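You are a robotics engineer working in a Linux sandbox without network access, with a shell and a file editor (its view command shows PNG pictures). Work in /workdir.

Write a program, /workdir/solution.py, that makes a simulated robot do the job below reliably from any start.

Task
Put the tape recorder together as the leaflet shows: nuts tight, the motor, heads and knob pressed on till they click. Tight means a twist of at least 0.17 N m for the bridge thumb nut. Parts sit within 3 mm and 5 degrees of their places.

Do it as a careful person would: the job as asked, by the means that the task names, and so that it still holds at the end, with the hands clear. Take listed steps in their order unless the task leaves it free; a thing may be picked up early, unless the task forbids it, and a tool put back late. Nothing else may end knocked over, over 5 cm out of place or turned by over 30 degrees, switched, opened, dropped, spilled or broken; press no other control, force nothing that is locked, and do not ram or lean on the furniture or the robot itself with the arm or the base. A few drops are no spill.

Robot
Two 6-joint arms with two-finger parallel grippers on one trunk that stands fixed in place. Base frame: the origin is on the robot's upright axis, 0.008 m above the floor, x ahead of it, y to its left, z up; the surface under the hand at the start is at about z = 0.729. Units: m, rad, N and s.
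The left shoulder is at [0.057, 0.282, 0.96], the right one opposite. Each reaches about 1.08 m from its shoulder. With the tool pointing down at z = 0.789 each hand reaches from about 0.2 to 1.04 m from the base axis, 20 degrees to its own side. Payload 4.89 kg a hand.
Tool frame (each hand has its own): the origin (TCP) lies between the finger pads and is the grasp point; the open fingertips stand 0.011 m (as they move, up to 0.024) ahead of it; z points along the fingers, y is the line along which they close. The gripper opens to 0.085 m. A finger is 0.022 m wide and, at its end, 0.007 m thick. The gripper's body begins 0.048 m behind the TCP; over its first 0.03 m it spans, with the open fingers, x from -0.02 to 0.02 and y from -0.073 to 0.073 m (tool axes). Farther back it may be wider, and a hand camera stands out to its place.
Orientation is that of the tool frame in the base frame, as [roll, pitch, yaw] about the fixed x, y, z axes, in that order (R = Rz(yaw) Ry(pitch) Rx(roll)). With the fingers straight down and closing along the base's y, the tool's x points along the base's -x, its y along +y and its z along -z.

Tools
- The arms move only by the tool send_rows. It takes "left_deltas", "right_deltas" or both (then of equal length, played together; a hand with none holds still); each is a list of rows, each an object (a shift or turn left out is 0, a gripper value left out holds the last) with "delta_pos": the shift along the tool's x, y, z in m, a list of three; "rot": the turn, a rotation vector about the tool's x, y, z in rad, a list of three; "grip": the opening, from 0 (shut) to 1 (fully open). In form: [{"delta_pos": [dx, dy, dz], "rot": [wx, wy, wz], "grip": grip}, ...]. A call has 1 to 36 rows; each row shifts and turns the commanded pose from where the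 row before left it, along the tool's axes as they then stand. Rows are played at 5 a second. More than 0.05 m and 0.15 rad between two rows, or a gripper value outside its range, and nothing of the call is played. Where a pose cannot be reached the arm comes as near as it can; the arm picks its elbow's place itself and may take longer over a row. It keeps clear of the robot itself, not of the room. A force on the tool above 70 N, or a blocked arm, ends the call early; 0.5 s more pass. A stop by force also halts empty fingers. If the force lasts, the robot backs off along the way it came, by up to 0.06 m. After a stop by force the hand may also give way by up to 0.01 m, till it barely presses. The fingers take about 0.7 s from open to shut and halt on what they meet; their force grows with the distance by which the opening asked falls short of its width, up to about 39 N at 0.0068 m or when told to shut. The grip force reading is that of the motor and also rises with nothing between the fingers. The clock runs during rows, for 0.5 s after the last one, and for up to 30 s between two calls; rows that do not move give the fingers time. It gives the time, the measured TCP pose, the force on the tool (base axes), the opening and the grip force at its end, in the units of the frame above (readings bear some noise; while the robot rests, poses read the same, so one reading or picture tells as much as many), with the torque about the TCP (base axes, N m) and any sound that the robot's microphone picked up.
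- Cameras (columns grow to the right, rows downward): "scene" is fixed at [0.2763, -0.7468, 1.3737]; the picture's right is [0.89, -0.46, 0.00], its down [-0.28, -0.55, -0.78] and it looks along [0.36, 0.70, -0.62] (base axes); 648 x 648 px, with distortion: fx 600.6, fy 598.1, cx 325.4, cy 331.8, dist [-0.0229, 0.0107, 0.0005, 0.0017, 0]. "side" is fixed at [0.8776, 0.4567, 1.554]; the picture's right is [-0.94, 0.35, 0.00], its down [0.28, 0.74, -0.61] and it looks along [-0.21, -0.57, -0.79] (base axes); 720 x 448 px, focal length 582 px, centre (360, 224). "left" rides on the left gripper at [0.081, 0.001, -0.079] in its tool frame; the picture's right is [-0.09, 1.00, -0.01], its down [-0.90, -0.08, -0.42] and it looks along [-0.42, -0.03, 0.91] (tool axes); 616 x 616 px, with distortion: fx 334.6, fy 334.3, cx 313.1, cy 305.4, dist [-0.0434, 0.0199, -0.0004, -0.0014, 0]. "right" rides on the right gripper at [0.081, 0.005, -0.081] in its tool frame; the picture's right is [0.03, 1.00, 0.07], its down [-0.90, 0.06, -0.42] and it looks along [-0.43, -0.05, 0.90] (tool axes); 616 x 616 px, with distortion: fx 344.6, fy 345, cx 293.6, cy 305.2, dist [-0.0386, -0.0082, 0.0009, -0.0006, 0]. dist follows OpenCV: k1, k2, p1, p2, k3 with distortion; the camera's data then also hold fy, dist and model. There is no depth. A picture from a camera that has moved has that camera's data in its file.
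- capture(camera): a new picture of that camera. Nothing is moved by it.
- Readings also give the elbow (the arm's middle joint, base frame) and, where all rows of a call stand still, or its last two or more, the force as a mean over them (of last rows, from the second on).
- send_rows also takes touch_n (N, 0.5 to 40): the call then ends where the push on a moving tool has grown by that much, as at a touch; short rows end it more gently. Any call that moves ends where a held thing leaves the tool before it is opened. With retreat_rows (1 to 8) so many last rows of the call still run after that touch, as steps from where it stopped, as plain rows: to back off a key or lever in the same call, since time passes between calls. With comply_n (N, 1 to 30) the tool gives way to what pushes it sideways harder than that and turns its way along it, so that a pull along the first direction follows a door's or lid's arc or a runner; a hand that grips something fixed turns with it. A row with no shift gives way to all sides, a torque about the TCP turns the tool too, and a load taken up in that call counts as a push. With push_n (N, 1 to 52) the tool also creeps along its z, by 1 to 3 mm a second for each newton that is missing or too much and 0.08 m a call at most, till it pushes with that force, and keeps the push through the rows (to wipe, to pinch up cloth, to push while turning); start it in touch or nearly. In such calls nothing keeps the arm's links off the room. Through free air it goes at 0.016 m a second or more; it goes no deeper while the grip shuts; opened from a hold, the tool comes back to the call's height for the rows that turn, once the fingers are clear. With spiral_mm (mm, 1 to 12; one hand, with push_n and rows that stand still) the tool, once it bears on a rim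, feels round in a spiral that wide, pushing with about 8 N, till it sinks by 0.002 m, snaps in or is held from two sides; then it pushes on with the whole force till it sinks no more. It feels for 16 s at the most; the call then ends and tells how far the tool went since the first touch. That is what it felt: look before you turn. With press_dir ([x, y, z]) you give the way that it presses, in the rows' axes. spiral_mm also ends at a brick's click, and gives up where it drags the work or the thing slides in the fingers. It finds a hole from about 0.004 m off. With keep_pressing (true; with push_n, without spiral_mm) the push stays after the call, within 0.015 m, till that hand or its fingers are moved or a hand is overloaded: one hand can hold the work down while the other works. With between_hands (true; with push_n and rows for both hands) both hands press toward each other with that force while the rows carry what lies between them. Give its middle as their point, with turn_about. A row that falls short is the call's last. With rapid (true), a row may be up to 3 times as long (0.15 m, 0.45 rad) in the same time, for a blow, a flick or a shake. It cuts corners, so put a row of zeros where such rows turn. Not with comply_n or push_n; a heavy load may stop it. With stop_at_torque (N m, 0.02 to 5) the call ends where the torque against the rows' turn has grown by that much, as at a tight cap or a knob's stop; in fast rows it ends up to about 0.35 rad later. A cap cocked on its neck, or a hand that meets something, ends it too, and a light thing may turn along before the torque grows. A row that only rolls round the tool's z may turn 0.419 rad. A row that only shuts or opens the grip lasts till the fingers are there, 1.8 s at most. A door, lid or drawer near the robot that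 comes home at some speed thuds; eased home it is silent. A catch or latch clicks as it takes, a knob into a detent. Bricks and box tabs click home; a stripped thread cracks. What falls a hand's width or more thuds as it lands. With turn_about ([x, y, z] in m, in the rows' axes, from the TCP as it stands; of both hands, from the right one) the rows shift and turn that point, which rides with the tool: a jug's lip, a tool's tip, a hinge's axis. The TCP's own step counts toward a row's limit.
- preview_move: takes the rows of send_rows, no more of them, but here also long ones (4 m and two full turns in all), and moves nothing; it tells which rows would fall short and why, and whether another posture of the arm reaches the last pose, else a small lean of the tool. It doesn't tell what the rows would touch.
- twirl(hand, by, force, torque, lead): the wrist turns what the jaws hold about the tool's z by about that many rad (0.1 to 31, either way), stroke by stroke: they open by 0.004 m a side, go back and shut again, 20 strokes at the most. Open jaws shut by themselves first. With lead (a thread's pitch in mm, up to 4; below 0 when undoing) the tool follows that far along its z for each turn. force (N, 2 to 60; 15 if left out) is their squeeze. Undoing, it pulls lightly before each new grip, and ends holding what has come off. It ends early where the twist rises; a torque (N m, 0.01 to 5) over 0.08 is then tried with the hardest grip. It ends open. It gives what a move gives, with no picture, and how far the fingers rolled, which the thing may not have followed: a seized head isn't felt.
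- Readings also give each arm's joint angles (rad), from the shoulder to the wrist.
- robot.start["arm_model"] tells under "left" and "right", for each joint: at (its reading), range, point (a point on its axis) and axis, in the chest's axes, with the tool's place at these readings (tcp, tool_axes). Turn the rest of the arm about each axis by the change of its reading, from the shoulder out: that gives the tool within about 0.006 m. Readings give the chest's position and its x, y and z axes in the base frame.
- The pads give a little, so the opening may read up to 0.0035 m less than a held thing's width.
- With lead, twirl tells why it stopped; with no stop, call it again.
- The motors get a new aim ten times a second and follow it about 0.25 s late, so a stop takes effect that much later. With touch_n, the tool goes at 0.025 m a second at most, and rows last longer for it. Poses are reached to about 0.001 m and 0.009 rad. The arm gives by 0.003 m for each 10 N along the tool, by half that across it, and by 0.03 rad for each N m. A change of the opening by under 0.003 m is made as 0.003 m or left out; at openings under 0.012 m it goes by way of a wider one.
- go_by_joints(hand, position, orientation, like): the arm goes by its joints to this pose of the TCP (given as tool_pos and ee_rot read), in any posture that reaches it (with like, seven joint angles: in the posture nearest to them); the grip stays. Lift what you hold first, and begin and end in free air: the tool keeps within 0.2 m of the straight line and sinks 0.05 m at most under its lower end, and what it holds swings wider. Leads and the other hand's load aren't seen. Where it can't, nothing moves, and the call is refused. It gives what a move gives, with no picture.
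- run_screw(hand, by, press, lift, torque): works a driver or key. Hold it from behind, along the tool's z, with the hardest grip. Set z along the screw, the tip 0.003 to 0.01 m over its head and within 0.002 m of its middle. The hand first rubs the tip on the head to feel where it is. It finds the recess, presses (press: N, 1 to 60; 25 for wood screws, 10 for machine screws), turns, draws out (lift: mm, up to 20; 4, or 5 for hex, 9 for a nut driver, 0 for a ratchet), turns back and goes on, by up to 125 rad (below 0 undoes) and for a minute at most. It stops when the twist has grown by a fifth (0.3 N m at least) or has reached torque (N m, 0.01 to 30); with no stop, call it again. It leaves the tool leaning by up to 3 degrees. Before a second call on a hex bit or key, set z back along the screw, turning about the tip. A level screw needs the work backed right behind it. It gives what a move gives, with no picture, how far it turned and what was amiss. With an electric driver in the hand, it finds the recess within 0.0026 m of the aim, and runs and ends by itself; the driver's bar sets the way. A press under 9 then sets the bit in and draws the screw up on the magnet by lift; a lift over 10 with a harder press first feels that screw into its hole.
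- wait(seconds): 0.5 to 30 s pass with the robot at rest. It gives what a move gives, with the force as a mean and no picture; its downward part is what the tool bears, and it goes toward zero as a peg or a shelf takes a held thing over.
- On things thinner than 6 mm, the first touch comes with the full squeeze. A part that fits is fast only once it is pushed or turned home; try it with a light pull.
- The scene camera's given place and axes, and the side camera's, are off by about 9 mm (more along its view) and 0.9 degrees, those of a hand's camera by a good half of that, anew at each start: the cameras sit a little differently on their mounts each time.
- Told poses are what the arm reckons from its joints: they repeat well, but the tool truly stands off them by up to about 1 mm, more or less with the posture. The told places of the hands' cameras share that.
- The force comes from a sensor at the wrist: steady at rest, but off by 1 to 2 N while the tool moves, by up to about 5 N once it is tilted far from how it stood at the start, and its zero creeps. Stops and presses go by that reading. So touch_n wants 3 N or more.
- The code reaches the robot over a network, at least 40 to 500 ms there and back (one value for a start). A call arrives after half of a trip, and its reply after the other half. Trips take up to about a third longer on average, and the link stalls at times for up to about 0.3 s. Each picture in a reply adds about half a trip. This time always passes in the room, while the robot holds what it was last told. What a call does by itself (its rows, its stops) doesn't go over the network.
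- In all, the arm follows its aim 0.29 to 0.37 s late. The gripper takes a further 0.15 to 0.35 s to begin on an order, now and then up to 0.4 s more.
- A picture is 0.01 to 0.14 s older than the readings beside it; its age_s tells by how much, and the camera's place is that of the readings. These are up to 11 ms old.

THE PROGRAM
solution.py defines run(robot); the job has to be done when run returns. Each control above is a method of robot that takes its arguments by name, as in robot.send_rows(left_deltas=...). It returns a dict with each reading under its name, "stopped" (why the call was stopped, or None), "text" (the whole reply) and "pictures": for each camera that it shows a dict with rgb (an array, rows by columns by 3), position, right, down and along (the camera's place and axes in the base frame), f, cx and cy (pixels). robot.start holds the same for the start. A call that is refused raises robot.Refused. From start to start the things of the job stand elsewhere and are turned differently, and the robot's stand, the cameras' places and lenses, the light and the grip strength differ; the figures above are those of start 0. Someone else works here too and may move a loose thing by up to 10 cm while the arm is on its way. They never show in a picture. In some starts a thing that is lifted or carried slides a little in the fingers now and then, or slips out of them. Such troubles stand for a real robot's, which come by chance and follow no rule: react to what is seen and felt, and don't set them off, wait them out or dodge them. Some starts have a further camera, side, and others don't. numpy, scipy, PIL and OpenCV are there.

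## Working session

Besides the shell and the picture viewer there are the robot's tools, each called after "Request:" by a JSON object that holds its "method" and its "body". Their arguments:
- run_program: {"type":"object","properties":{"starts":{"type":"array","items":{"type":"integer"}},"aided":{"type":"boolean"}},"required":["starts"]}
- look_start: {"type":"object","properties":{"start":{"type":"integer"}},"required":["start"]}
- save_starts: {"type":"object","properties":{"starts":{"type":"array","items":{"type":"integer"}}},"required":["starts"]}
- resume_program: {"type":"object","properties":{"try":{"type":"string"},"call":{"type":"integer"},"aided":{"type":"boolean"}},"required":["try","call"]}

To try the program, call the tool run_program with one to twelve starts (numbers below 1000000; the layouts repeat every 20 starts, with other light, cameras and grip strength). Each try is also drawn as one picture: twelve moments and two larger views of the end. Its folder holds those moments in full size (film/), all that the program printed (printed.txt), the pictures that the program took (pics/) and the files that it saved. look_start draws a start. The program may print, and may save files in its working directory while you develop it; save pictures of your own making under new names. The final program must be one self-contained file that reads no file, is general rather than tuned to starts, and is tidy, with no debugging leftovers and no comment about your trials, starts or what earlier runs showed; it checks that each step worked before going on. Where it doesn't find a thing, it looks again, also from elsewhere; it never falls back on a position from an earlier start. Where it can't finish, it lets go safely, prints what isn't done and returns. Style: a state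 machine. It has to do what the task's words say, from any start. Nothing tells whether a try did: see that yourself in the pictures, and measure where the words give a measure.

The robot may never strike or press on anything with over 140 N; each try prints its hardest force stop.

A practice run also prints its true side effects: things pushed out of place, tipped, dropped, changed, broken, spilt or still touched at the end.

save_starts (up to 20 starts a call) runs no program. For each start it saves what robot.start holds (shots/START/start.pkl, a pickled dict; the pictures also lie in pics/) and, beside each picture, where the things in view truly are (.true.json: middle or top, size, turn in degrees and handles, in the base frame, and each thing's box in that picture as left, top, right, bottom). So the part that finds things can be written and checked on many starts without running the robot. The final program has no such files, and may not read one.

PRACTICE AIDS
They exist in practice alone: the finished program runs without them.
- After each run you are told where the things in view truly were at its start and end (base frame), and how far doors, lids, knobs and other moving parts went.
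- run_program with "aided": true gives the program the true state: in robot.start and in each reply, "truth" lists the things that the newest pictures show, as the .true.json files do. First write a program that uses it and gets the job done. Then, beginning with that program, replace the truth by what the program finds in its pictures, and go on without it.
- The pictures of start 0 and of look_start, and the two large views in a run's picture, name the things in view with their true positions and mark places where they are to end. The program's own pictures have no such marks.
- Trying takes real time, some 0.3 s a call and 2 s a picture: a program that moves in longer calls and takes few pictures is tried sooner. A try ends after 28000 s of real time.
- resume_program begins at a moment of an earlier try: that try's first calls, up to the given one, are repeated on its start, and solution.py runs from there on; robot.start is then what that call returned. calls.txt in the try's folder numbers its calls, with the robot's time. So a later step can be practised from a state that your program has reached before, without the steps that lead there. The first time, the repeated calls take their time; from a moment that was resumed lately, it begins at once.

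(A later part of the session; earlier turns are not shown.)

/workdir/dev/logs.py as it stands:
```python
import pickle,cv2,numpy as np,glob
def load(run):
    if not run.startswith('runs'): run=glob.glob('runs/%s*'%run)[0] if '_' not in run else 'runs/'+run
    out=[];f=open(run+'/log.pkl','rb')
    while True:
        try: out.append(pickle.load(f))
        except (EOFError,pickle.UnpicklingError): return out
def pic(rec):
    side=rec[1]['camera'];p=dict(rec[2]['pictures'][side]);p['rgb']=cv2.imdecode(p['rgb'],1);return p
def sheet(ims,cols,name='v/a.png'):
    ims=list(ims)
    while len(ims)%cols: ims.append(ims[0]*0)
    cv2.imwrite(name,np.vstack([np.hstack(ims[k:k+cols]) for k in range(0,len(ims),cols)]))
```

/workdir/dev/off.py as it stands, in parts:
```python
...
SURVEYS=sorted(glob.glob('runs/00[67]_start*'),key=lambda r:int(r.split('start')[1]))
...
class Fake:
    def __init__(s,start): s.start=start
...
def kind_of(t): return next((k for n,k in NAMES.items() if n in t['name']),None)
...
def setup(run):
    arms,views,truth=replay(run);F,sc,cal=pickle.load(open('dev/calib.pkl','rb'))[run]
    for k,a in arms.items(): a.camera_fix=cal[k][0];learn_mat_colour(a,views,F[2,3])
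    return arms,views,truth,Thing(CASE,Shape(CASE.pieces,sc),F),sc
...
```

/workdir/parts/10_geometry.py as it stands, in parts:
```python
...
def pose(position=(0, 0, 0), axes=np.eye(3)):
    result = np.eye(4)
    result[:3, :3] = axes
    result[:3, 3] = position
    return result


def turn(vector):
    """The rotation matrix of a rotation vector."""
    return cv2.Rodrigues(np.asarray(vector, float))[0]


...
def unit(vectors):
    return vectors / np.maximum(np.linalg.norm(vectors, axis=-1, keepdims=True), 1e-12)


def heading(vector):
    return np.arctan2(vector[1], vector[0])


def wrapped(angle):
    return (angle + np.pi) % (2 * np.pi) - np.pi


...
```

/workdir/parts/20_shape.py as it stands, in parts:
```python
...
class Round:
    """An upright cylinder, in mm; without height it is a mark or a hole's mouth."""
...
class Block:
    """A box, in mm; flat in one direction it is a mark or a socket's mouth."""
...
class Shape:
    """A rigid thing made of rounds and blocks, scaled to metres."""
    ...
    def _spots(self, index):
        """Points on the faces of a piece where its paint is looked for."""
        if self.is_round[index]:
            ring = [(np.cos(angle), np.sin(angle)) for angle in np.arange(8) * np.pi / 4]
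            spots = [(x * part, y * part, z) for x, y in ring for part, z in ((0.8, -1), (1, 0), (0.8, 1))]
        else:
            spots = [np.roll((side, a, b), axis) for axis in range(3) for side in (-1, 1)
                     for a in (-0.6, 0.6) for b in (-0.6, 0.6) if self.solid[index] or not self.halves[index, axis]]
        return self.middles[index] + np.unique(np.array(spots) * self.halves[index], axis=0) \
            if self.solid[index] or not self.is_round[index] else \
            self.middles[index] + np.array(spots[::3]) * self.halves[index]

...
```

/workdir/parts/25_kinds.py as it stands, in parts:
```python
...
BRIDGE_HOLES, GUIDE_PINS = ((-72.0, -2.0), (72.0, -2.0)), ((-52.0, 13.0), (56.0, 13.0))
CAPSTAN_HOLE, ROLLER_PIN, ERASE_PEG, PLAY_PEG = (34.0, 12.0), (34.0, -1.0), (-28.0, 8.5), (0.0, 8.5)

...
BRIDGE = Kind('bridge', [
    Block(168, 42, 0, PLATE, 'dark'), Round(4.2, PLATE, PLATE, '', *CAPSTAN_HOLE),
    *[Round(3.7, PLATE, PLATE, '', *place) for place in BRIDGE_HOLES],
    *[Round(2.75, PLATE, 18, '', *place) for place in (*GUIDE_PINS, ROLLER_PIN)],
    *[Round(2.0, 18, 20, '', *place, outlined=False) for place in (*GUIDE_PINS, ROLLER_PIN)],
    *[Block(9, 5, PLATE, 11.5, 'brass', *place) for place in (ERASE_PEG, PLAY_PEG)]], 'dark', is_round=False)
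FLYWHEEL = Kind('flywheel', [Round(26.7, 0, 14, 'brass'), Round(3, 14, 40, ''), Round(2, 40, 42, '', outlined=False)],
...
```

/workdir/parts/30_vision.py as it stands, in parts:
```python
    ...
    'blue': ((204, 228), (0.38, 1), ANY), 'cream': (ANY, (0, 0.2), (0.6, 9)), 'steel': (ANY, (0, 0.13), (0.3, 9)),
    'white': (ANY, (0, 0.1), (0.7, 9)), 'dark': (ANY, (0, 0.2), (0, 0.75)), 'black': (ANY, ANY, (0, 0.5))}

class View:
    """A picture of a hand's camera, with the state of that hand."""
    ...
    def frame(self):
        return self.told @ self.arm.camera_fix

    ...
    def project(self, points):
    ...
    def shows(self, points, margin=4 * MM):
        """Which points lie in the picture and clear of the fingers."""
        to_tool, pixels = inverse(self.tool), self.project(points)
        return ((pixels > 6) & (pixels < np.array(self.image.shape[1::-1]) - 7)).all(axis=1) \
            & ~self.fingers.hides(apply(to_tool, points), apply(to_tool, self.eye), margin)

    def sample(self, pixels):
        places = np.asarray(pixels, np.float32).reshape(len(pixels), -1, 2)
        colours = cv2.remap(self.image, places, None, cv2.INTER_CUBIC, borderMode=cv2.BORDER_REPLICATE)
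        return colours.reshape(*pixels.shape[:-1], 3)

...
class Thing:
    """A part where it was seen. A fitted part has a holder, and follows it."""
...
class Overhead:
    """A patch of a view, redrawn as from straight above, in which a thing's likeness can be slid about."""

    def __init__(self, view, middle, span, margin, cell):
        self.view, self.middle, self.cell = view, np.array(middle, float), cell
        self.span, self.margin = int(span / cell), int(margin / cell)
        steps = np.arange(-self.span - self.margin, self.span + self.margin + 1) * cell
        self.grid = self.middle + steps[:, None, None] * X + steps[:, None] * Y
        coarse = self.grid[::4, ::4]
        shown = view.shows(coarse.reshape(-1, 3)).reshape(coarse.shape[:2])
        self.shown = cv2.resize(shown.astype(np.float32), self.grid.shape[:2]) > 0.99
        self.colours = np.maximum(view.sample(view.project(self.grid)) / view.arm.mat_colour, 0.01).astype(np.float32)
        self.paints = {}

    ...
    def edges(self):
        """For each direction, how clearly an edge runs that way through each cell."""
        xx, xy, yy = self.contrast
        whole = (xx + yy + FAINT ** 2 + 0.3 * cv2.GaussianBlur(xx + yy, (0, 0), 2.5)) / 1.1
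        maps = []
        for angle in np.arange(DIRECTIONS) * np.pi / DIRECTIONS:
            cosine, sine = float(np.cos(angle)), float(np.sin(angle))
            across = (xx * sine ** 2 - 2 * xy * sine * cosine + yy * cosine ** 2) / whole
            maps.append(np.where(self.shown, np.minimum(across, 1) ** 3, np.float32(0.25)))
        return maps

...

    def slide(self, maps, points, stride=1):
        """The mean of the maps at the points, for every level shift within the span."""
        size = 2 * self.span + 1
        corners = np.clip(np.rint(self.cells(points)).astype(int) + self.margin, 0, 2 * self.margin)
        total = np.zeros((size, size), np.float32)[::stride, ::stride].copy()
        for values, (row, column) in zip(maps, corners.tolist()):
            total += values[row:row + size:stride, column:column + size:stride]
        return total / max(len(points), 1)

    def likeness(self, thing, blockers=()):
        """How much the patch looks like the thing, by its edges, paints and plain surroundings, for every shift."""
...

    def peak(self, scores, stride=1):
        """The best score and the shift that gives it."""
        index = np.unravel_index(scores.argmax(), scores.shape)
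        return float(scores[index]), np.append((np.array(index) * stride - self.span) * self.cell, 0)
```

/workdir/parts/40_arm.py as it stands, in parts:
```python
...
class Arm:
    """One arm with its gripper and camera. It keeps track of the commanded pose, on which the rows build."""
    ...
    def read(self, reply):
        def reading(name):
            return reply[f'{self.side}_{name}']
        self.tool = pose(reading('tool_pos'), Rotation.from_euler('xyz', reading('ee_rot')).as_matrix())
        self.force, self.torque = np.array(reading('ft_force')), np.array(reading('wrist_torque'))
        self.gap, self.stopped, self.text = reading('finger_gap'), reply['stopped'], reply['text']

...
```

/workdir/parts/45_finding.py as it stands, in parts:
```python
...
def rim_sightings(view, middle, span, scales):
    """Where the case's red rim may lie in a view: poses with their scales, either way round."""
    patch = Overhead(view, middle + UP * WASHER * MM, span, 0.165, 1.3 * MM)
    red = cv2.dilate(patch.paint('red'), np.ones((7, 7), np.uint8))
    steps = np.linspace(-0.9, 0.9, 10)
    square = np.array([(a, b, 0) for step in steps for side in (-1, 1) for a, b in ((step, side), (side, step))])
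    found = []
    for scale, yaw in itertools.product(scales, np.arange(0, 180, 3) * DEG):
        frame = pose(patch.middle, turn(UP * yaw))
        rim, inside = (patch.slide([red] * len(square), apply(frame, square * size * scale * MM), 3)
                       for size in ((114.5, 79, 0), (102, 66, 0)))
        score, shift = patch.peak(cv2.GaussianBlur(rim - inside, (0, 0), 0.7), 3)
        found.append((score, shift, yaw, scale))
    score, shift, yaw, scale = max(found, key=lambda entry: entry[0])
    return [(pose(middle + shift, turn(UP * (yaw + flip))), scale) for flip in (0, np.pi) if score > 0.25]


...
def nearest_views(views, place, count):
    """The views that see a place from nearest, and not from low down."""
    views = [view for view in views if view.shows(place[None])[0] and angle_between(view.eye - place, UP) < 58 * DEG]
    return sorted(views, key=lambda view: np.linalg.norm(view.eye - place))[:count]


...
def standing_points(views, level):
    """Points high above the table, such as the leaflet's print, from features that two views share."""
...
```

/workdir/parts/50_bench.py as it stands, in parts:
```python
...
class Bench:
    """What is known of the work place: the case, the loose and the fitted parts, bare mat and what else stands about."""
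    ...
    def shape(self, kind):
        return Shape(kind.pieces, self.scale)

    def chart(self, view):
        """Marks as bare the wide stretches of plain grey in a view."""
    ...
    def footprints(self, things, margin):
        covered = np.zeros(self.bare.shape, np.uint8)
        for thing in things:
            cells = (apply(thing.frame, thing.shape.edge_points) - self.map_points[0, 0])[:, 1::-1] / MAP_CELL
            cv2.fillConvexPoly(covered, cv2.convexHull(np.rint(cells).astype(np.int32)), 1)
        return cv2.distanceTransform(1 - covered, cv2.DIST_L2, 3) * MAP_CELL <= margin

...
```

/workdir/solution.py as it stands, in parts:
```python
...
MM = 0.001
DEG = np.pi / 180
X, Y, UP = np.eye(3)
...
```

View /workdir/v/a.png

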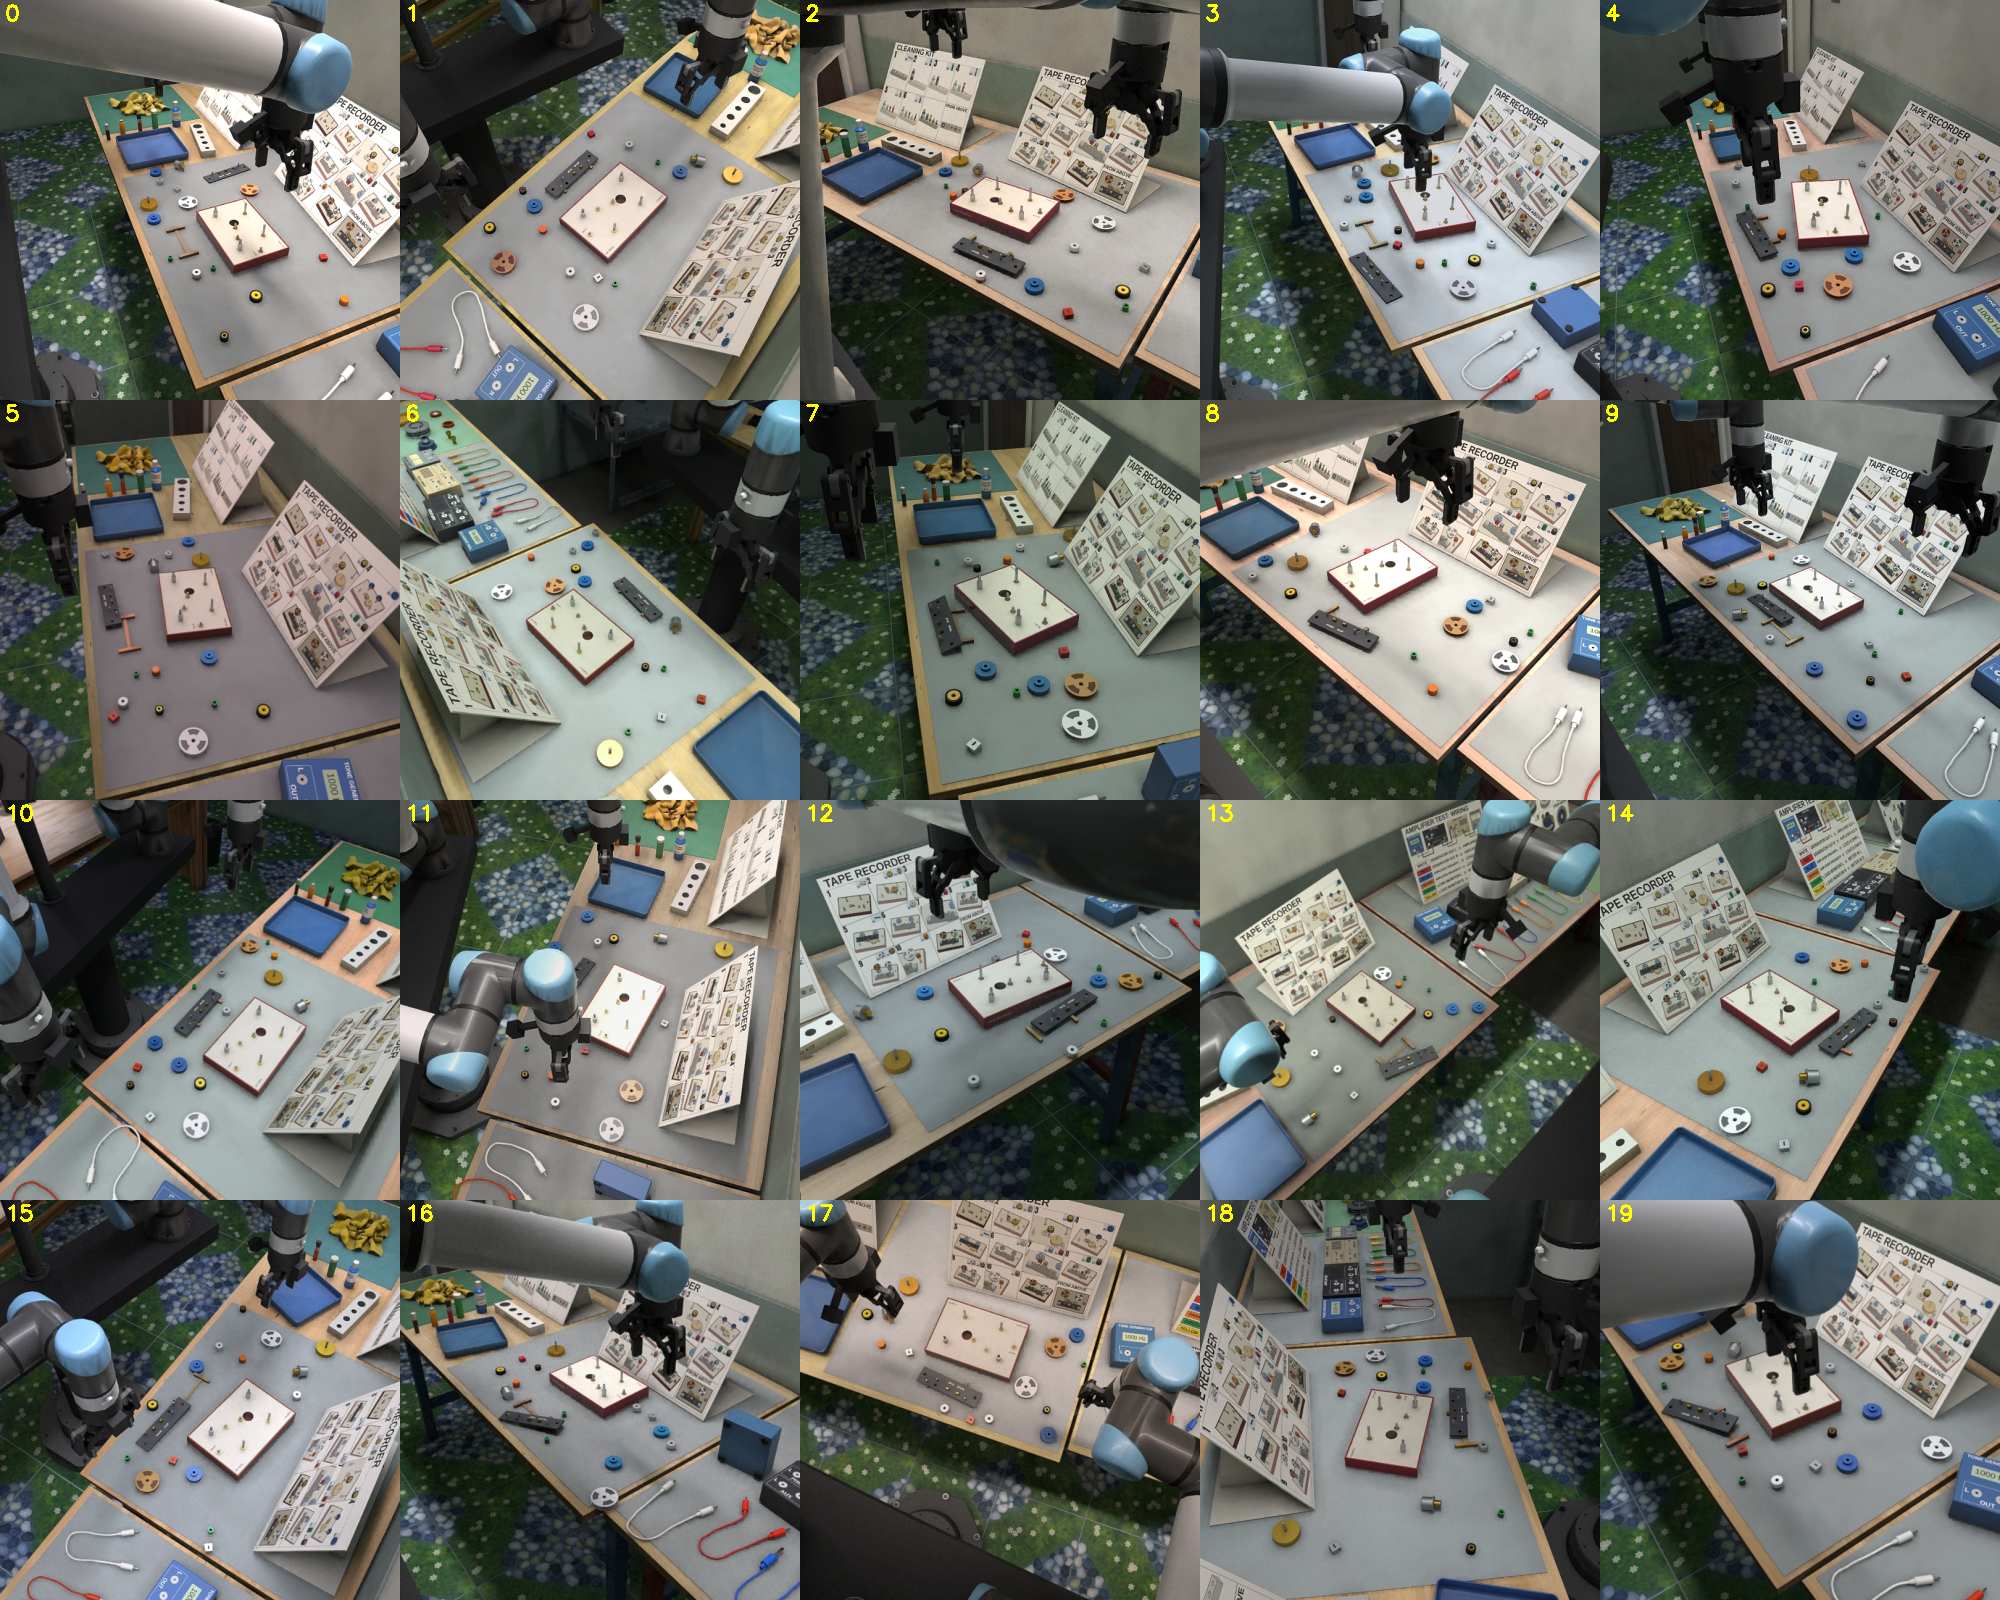

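View /workdir/v/leaf.png

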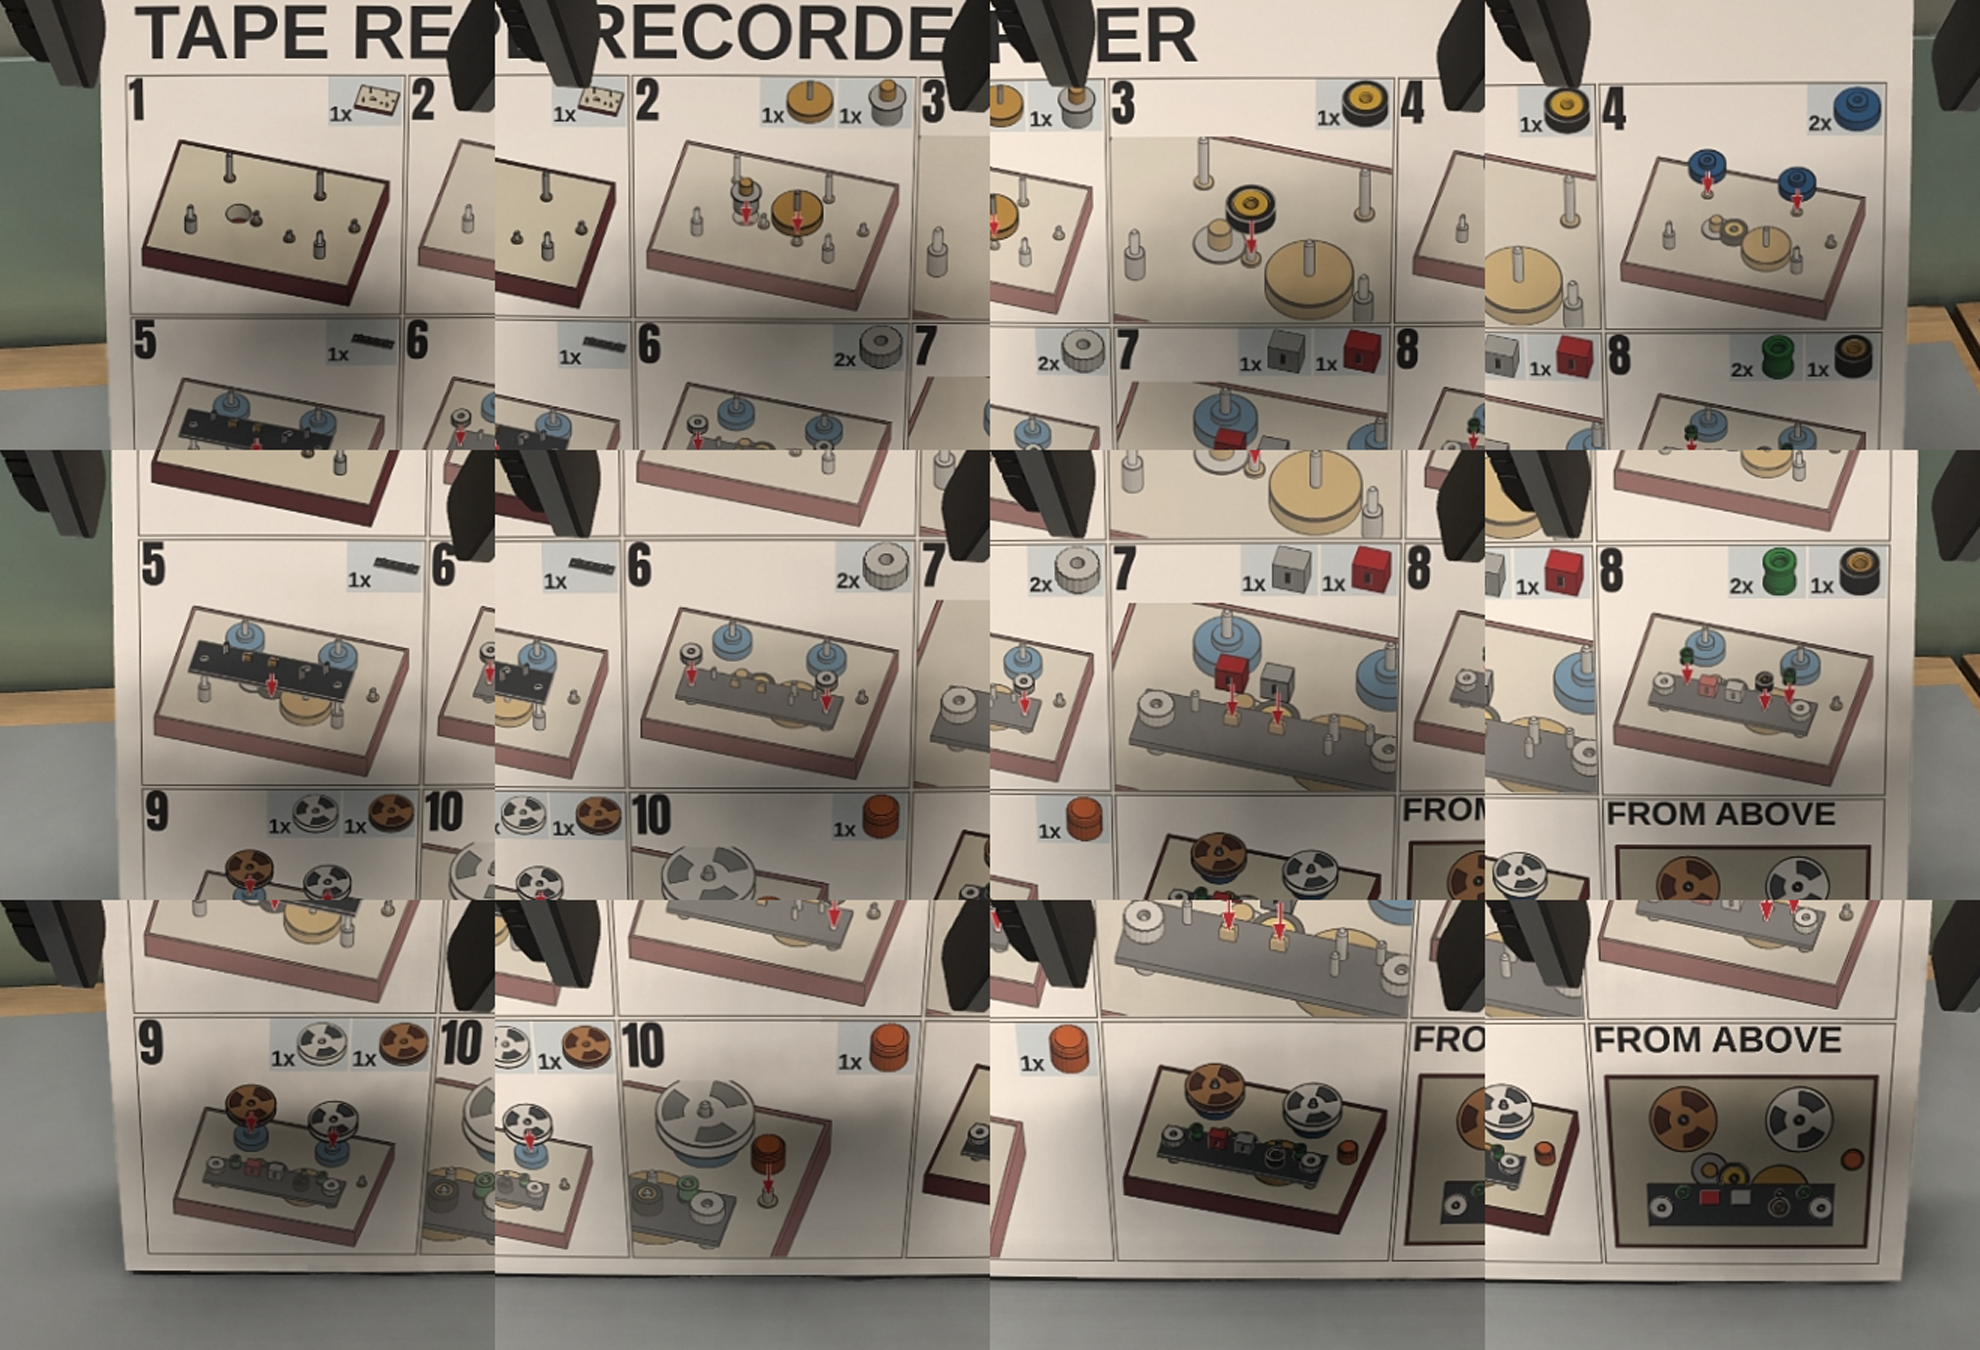

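```bash
cd /workdir && cat > dev/t2.py <<'E'
exec(open('dev/off.py').read())
def boards(points, level):
    rng=np.random.default_rng(0);out=[]
    while len(points)>=20:
        tri=points[rng.integers(len(points),size=(600,3))]
        n=unit(np.cross(tri[:,1]-tri[:,0],tri[:,2]-tri[:,0]))
        near=(np.abs(((points[None]-tri[:,:1])*n[:,None]).sum(2))<.007)&(np.linalg.norm(points[None]-tri.mean(1)[:,None],axis=2)<.3)&(np.abs(n[:,2:])<.7)&(np.linalg.norm(n,axis=1)>.5)[:,None]
        on=near[near.sum(1).argmax()]
        if on.sum()<20: break
        P=points[on];points=points[~on];m=P.mean(0);n=np.linalg.svd(P-m)[2][2];n*=np.sign(n[2])
        a=unit(np.cross(UP,n));u=np.cross(n,a);foot=m-u*(m[2]-level)/u[2]
        out.append((foot,a,u,((P-foot)@a).min(),((P-foot)@a).max(),((P-foot)@u).max(),on.sum()))
    return out,points
ims=[]
for run in SURVEYS:
    arms,views,truth,case,sc=setup(run);z=case.frame[2,3]
    B,rest=boards(standing_points(views,z),z)
    print(run[14:],[(b[0][:2],round(heading(b[1])/DEG),round(np.arccos(b[2][2])/DEG),'%.2f %.2f h%.2f n%d'%b[3:]) for b in B],len(rest))
    foot,a,u,lo,hi,_,_=B[0]
    g=foot+a*((lo+hi)/2+np.arange(-.25,.25,.001))[None,:,None]+u*np.arange(.34,-.02,-.001)[:,None,None]
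    d=pickle.load(open('shots/%s/start.pkl'%run.split('start')[1],'rb'))
    sv=View(d['pictures']['scene'],Arm(Fake(d),'left'));im=sv.sample(sv.project(g))
    for v in sorted(views,key=lambda v:-np.linalg.norm(v.eye-foot)):
        ok=v.shows(g.reshape(-1,3)).reshape(g.shape[:2])&(unit(v.eye-g)@np.cross(a,u)>.45);im[ok]=v.sample(v.project(g))[ok]
    ims.append(np.clip(im[:,:,::-1],0,255).astype(np.uint8))
sheet(ims,4)
E
python dev/t2.py
```

```text
0 [(array([ 0.89, -0.15]), -99, 30, '-0.18 0.20 h0.20 n133')] 19
1 [(array([0.83, 0.22]), -70, 31, '-0.20 0.18 h0.20 n138'), (array([ 1.  , -0.18]), 104, 70, '-0.04 0.03 h0.16 n24')] 49
2 [(array([0.86, 0.09]), -87, 30, '-0.22 0.17 h0.19 n168'), (array([0.77, 0.53]), -74, 23, '-0.14 0.36 h0.13 n31')] 26
3 [(array([0.86, 0.08]), -78, 30, '-0.22 0.19 h0.24 n262'), (array([0.77, 0.57]), -82, 33, '-0.11 0.42 h0.15 n23')] 40
5 [(array([ 0.99, -0.15]), -88, 30, '-0.16 0.18 h0.18 n156'), (array([1.01, 0.39]), -92, 28, '-0.24 0.10 h0.13 n23')] 25
7 [(array([0.95, 0.11]), -80, 30, '-0.17 0.21 h0.22 n184')] 38
8 [(array([ 0.86, -0.14]), -89, 30, '-0.17 0.18 h0.22 n169'), (array([0.85, 0.4 ]), -90, 30, '-0.09 0.08 h0.13 n31')] 38
9 [(array([ 0.94, -0.1 ]), -98, 31, '-0.22 0.20 h0.20 n209'), (array([0.93, 0.33]), -93, 32, '-0.19 0.11 h0.15 n32')] 40
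12 [(array([0.91, 0.09]), -91, 30, '-0.16 0.21 h0.22 n197'), (array([0.95, 0.47]), -95, 27, '-0.13 0.43 h0.13 n21')] 56
14 [(array([ 1.01, -0.13]), -97, 30, '-0.18 0.19 h0.16 n108'), (array([1.07, 0.34]), -94, 21, '-0.17 0.35 h0.13 n21')] 39
16 [(array([ 0.89, -0.09]), -88, 30, '-0.17 0.22 h0.24 n238'), (array([0.9 , 0.47]), -89, 30, '-0.10 0.13 h0.14 n26')] 16
18 [(array([ 0.9 , -0.13]), -92, 30, '-0.19 0.18 h0.20 n118')] 54
```

View /workdir/v/a.png

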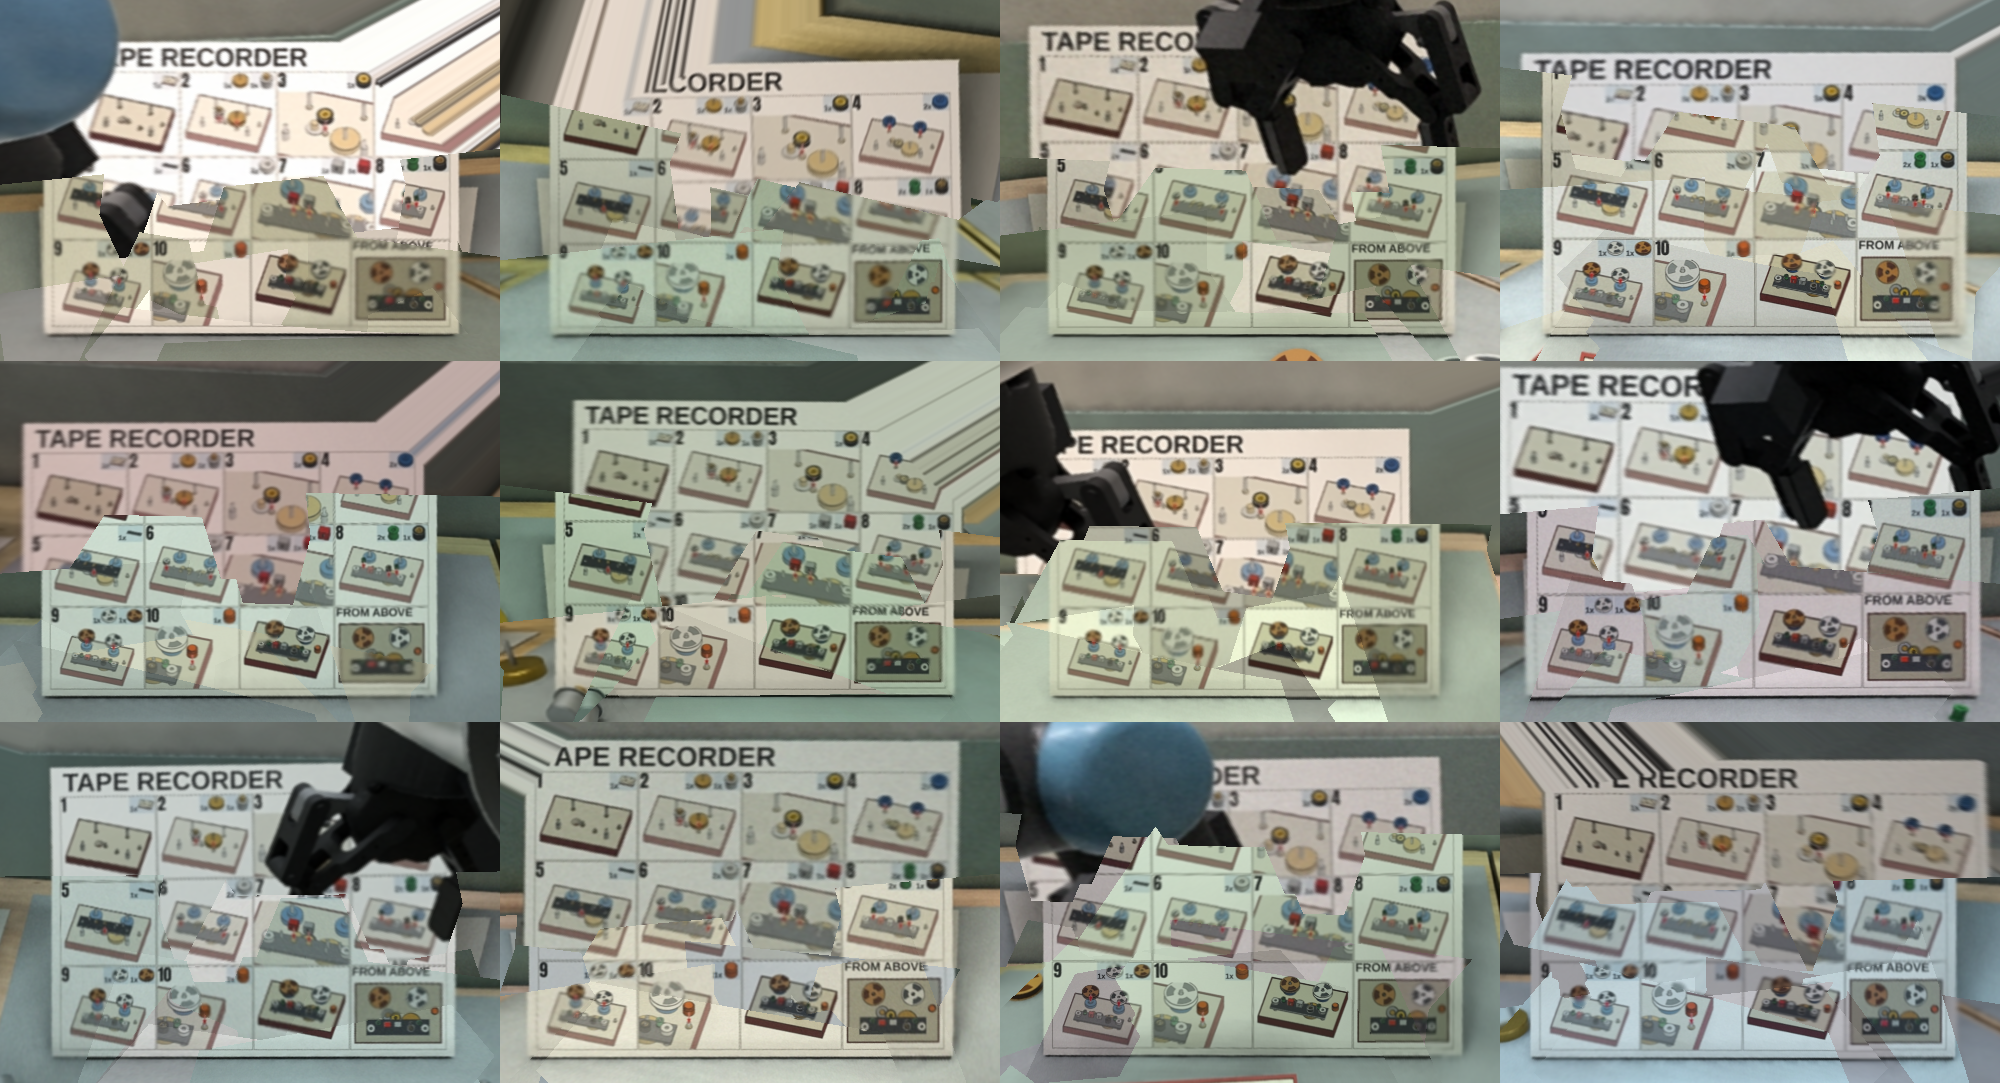

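```bash
cd /workdir && cat > dev/t3.py <<'E'
exec(open('dev/off.py').read())
ims=[]
for run in SURVEYS:
    arms,views,truth,case,sc=setup(run);z=case.frame[2,3]
    b=Bench(z);b.scale=sc;b.case=case
    for v in views: b.chart(v)
    cell=lambda p:tuple(np.rint((np.array(p)-b.map_points[0,0])[:2]/MAP_CELL).astype(int).tolist())
    wide=cv2.morphologyEx((b.bare|b.footprints([case],.03)).astype(np.uint8),cv2.MORPH_OPEN,np.ones((7,7)))
    lab=cv2.connectedComponents(wide,connectivity=4)[1];main=(lab==lab[cell(case.middle)]).astype(np.uint8)
    hull=cv2.convexHull(cv2.findNonZero(main))
    im=np.zeros((*b.bare.shape,3),np.uint8);im[b.bare]=80;im[main>0]=140;cv2.polylines(im,[hull],True,(0,255,255))
    ds=[]
    for t in truth:
        if kind_of(t): cv2.circle(im,cell(t['centre'])[::-1],2,(0,0,255),-1);ds.append(cv2.pointPolygonTest(hull,cell(t['centre'])[::-1],True)*5)
    print(run[14:],np.round(sorted(ds)[:3]),end='; ')
    ims.append(cv2.resize(im[::-1,::-1][25:215,20:260],None,fx=2,fy=2,interpolation=0))
sheet(ims,4)
E
python dev/t3.py
```

```text
0 [11. 14. 31.]; 1 [19. 28. 32.]; 2 [10. 25. 27.]; 3 [16. 24. 28.]; 5 [28. 33. 35.]; 7 [-18.  42.  43.]; 8 [-3.  4. 15.]; 9 [-28.  -3.  -0.]; 12 [-7. 15. 22.]; 14 [-13.  13.  29.]; 16 [-20.  34.  45.]; 18 [-9. 44. 46.]; 
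```

View /workdir/v/a.png

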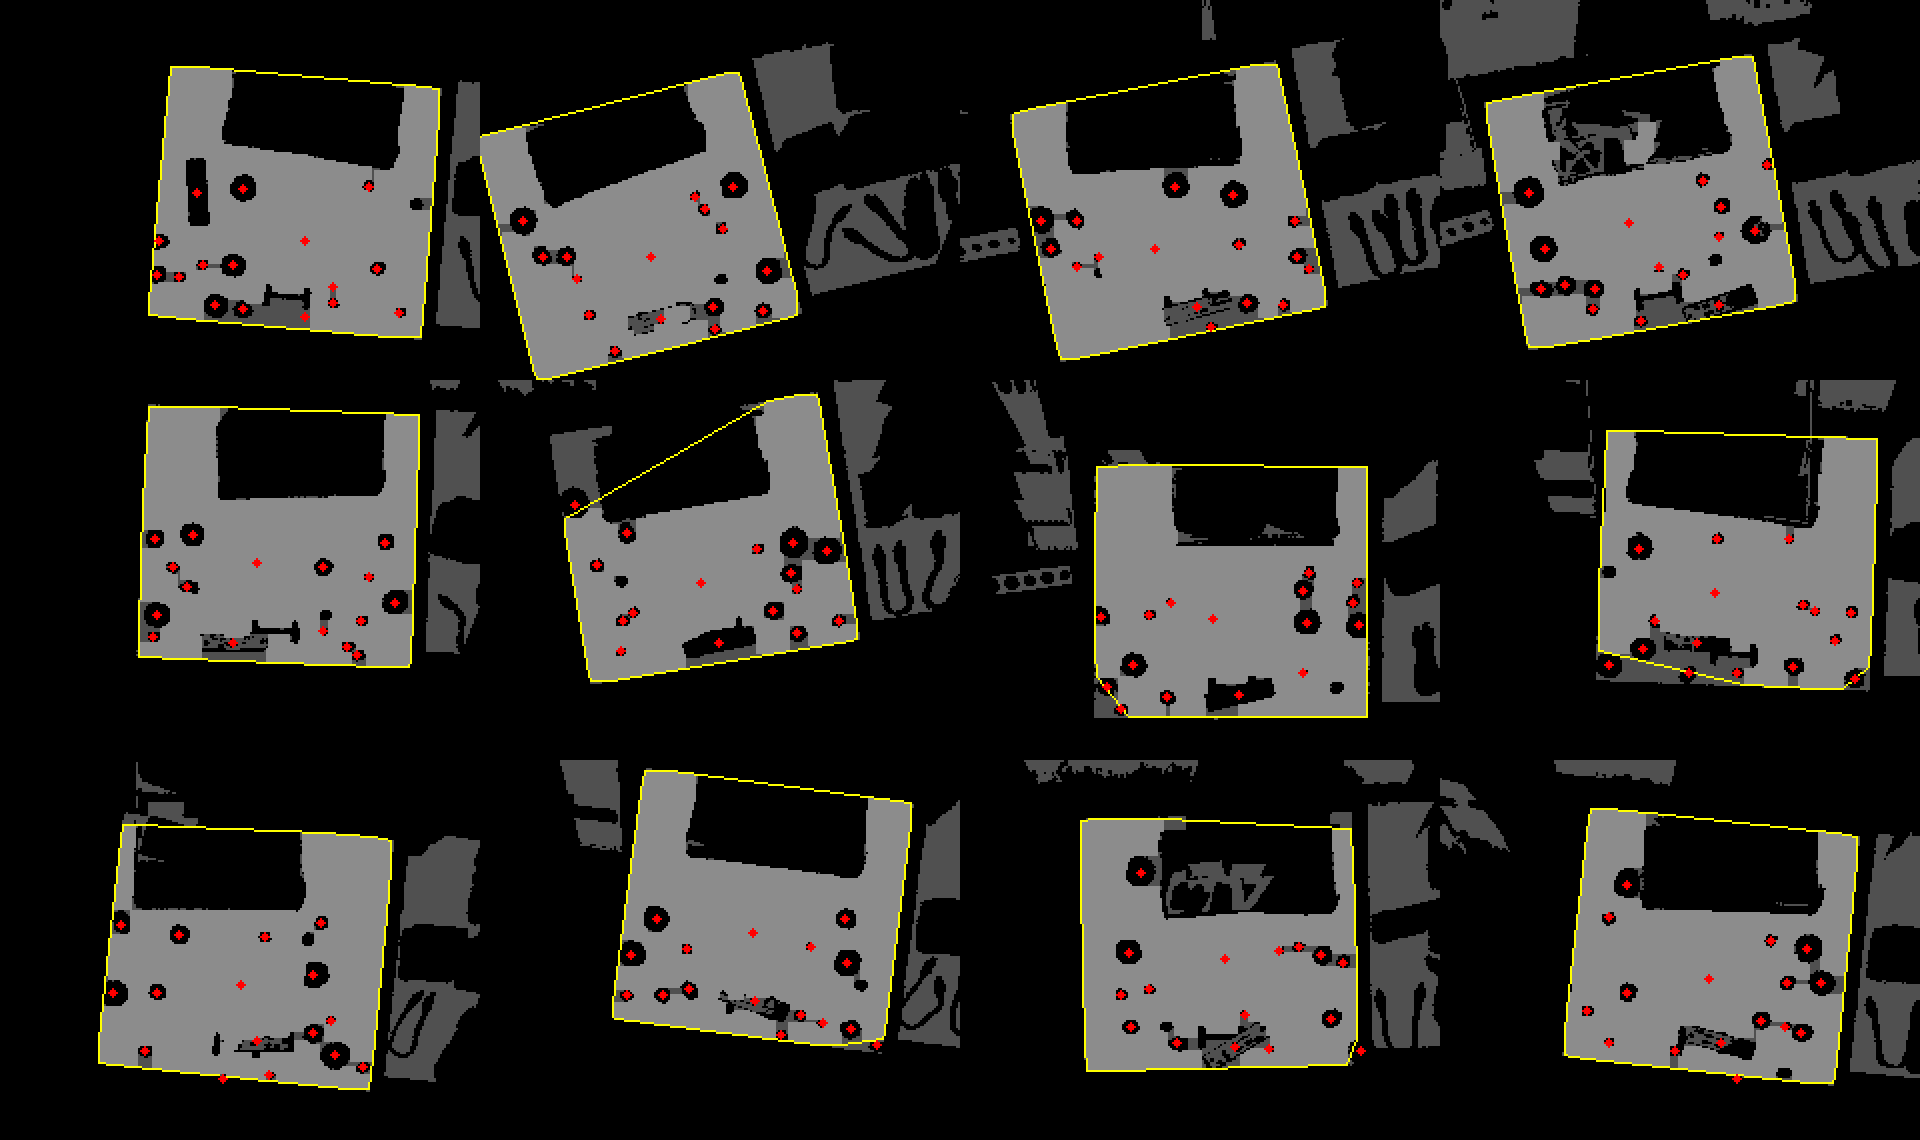

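```bash
cd /workdir && python - <<'E'
import re
def sub(f,a,b,n=1):
    s=open(f).read();assert s.count(a)>=1,(f,a);open(f,'w').write(s.replace(a,b) if n==0 else s.replace(a,b,n))
open('dev/sub.py','w').write('''def sub(f,a,b):
    import glob
    f=glob.glob('parts/%s*'%f)[0] if f.isdigit() else f
    s=open(f).read();assert s.count(a)==1,(f,s.count(a),a);open(f,'w').write(s.replace(a,b))
''')
exec(open('dev/sub.py').read())
sub('20','''            spots = [(x * part, y * part, z) for x, y in ring for part, z in ((0.8, -1), (1, 0), (0.8, 1))]
''','''            rings = ((0.8, -1), (1, 0), (0.8, 1)) if self.solid[index] else ((0.8, 0),)
            spots = [(x * part, y * part, z) for x, y in ring for part, z in rings]
''')
sub('20','''        return self.middles[index] + np.unique(np.array(spots) * self.halves[index], axis=0) \\
            if self.solid[index] or not self.is_round[index] else \\
            self.middles[index] + np.array(spots[::3]) * self.halves[index]
''','''        return self.middles[index] + np.unique(np.array(spots) * self.halves[index], axis=0)
''')
sub('25','(-28.0, 8.5), (0.0, 8.5)','(-28.0, 8.0), (0.0, 8.0)')
sub('25','''    Block(168, 42, 0, PLATE, 'dark'), Round(4.2, PLATE, PLATE, '', *CAPSTAN_HOLE),
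    *[Round(3.7,''','''    Block(168, 42, 0, PLATE, 'dark'), Round(3.95, PLATE, PLATE, '', *CAPSTAN_HOLE),
    *[Round(3.6,''')
sub('25','''    *[Block(9, 5, PLATE, 11.5, 'brass', *place) for place in (ERASE_PEG, PLAY_PEG)]], 'dark', is_round=False)''','''    *[Block(9, 5, PLATE, 11.5, '', *place) for place in (ERASE_PEG, PLAY_PEG)]], 'dark', is_round=False)''')
sub('30',"'dark': (ANY, (0, 0.2), (0, 0.75))","'dark': (ANY, (0, 0.2), (0, 1.1))")
sub('30','''    def __init__(self, view, middle, span, margin, cell):
        self.view, self.middle, self.cell = view, np.array(middle, float), cell
''','''    def __init__(self, view, middle, span, margin, cell, stride=1):
        self.view, self.middle, self.cell, self.stride = view, np.array(middle, float), cell, stride
''')
sub('30','''            maps.append(np.where(self.shown, np.minimum(across, 1) ** 3, np.float32(0.25)))
''','''            clear = np.where(self.shown, np.minimum(across, 1) ** 3, np.float32(0.25))
            maps.append(cv2.dilate(clear, np.ones((2 * self.stride - 1,) * 2)))
''')
sub('30','def slide(self, maps, points, stride=1):','def slide(self, maps, points):')
sub('30','        size = 2 * self.span + 1\n','        size, stride = 2 * self.span + 1, self.stride\n')
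sub('30','def peak(self, scores, stride=1):','def peak(self, scores):')
sub('30','np.array(index) * stride','np.array(index) * self.stride')
sub('45','span, 0.165, 1.3 * MM)','span, 0.165, 1.3 * MM, 3)')
sub('45','square * size * scale * MM), 3)','square * size * scale * MM))')
sub('45','(0, 0), 0.7), 3)','(0, 0), 0.7))')
E
cat > dev/t4.py <<'E'
exec(open('dev/off.py').read())
for run in SURVEYS[int(sys.argv[1])::2]:
    arms,views,truth,case,sc=setup(run);z=case.frame[2,3]
    t=[t for t in truth if 'head bridge' in t['name']][0];sh=Shape(BRIDGE.pieces,sc);c=np.r_[t['centre'][:2],z+.006];line='%s t%d '%(run[14:],t['tilt'])
    vs=nearest_views(views,c,4)
    for cell,stride,n in((1.2,2,91),(1.2,3,91),(1.6,2,91)):
        line+=' || ';t0=time.time()
        for v in vs:
            p=Overhead(v,c,.11,.11,cell*MM,stride)
            S=np.array([p.likeness(Thing(BRIDGE,sh,pose((c[0],c[1],z+.004),turn(UP*k*2*np.pi/n)))) for k in range(n)])
            m=S.max(0);g=(np.arange(len(m))*stride-p.span)*p.cell;near=np.hypot(g[:,None],g)<.012;far=np.hypot(g[:,None],g)>.07
            ok=np.abs(wrapped(np.arange(n)*2*np.pi/n-t['yaw']*DEG))<.1
            line+='%.0f/%.0f/%.0f '%(100*S[ok][:,near].max(),100*m[~near].max(),100*m[far].max())
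        line+='%.1fs'%(time.time()-t0)
    print(line,flush=True)
E
python dev/t4.py 0 & python dev/t4.py 1; wait
```

```text
0 t0  || 75/35/21 73/36/23 65/35/20 70/32/19 1.6s || 80/47/30 80/46/30 71/46/27 76/44/27 1.2s || 76/40/25 76/40/25 69/40/24 68/35/21 1.1s
1 t0  || 32/30/30 44/32/30 37/27/26 58/30/24 1.7s || 36/38/36 52/45/41 42/37/35 68/39/31 1.3s || 32/31/31 45/35/31 36/30/28 57/33/26 1.2s
2 t0  || 34/28/27 34/32/23 54/30/25 67/31/26 1.6s || 33/39/36 36/38/31 69/41/34 81/43/38 1.2s || 35/31/27 35/34/26 59/34/27 75/38/30 1.1s
3 t0  || 65/31/28 74/35/29 68/34/33 75/32/30 1.6s || 77/42/41 82/46/41 82/47/46 81/44/44 1.3s || 56/33/28 74/36/29 66/38/36 66/34/33 1.2s
5 t4  || 29/31/31 33/25/25 63/33/29 53/29/22 1.5s || 35/37/37 36/35/31 74/48/39 57/38/26 1.3s || 29/31/31 27/28/26 59/37/32 46/31/23 1.1s
7 t20  || 19/29/26 34/33/24 35/27/23 47/28/24 1.6s || 25/39/33 39/37/32 42/38/27 56/37/31 1.2s || 22/31/24 32/30/26 39/32/24 47/31/25 1.2s
8 t0  || 69/31/28 55/30/25 67/34/26 46/33/28 1.6s || 75/43/43 64/43/33 76/46/33 56/43/35 1.2s || 72/35/29 52/33/27 69/38/26 46/34/29 1.1s
9 t4  || 38/34/29 49/32/29 62/36/29 63/35/28 1.5s || 48/48/45 56/47/42 71/48/38 76/51/40 1.2s || 41/36/31 46/36/31 57/35/31 60/41/32 1.1s
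12 t0  || 32/35/35 31/30/24 42/33/30 60/31/29 1.6s || 39/41/41 37/41/34 53/41/38 68/40/39 1.2s || 32/34/34 30/33/26 44/32/31 57/31/29 1.1s
14 t0  || 37/29/28 38/29/27 52/31/28 57/33/28 1.5s || 48/42/36 50/40/37 64/42/39 72/45/37 1.2s || 39/34/30 34/32/28 51/35/30 64/36/28 1.1s
16 t6  || 71/33/30 53/29/21 58/33/27 50/28/23 1.4s || 82/45/41 60/40/27 68/45/37 62/40/32 1.2s || 70/38/33 51/31/23 61/37/30 51/30/24 1.1s
18 t0  || 27/31/27 46/35/27 42/35/27 63/34/24 1.5s || 31/42/36 59/45/36 46/45/35 74/45/32 1.2s || 28/33/29 50/37/28 41/37/30 61/36/28 1.1s
```

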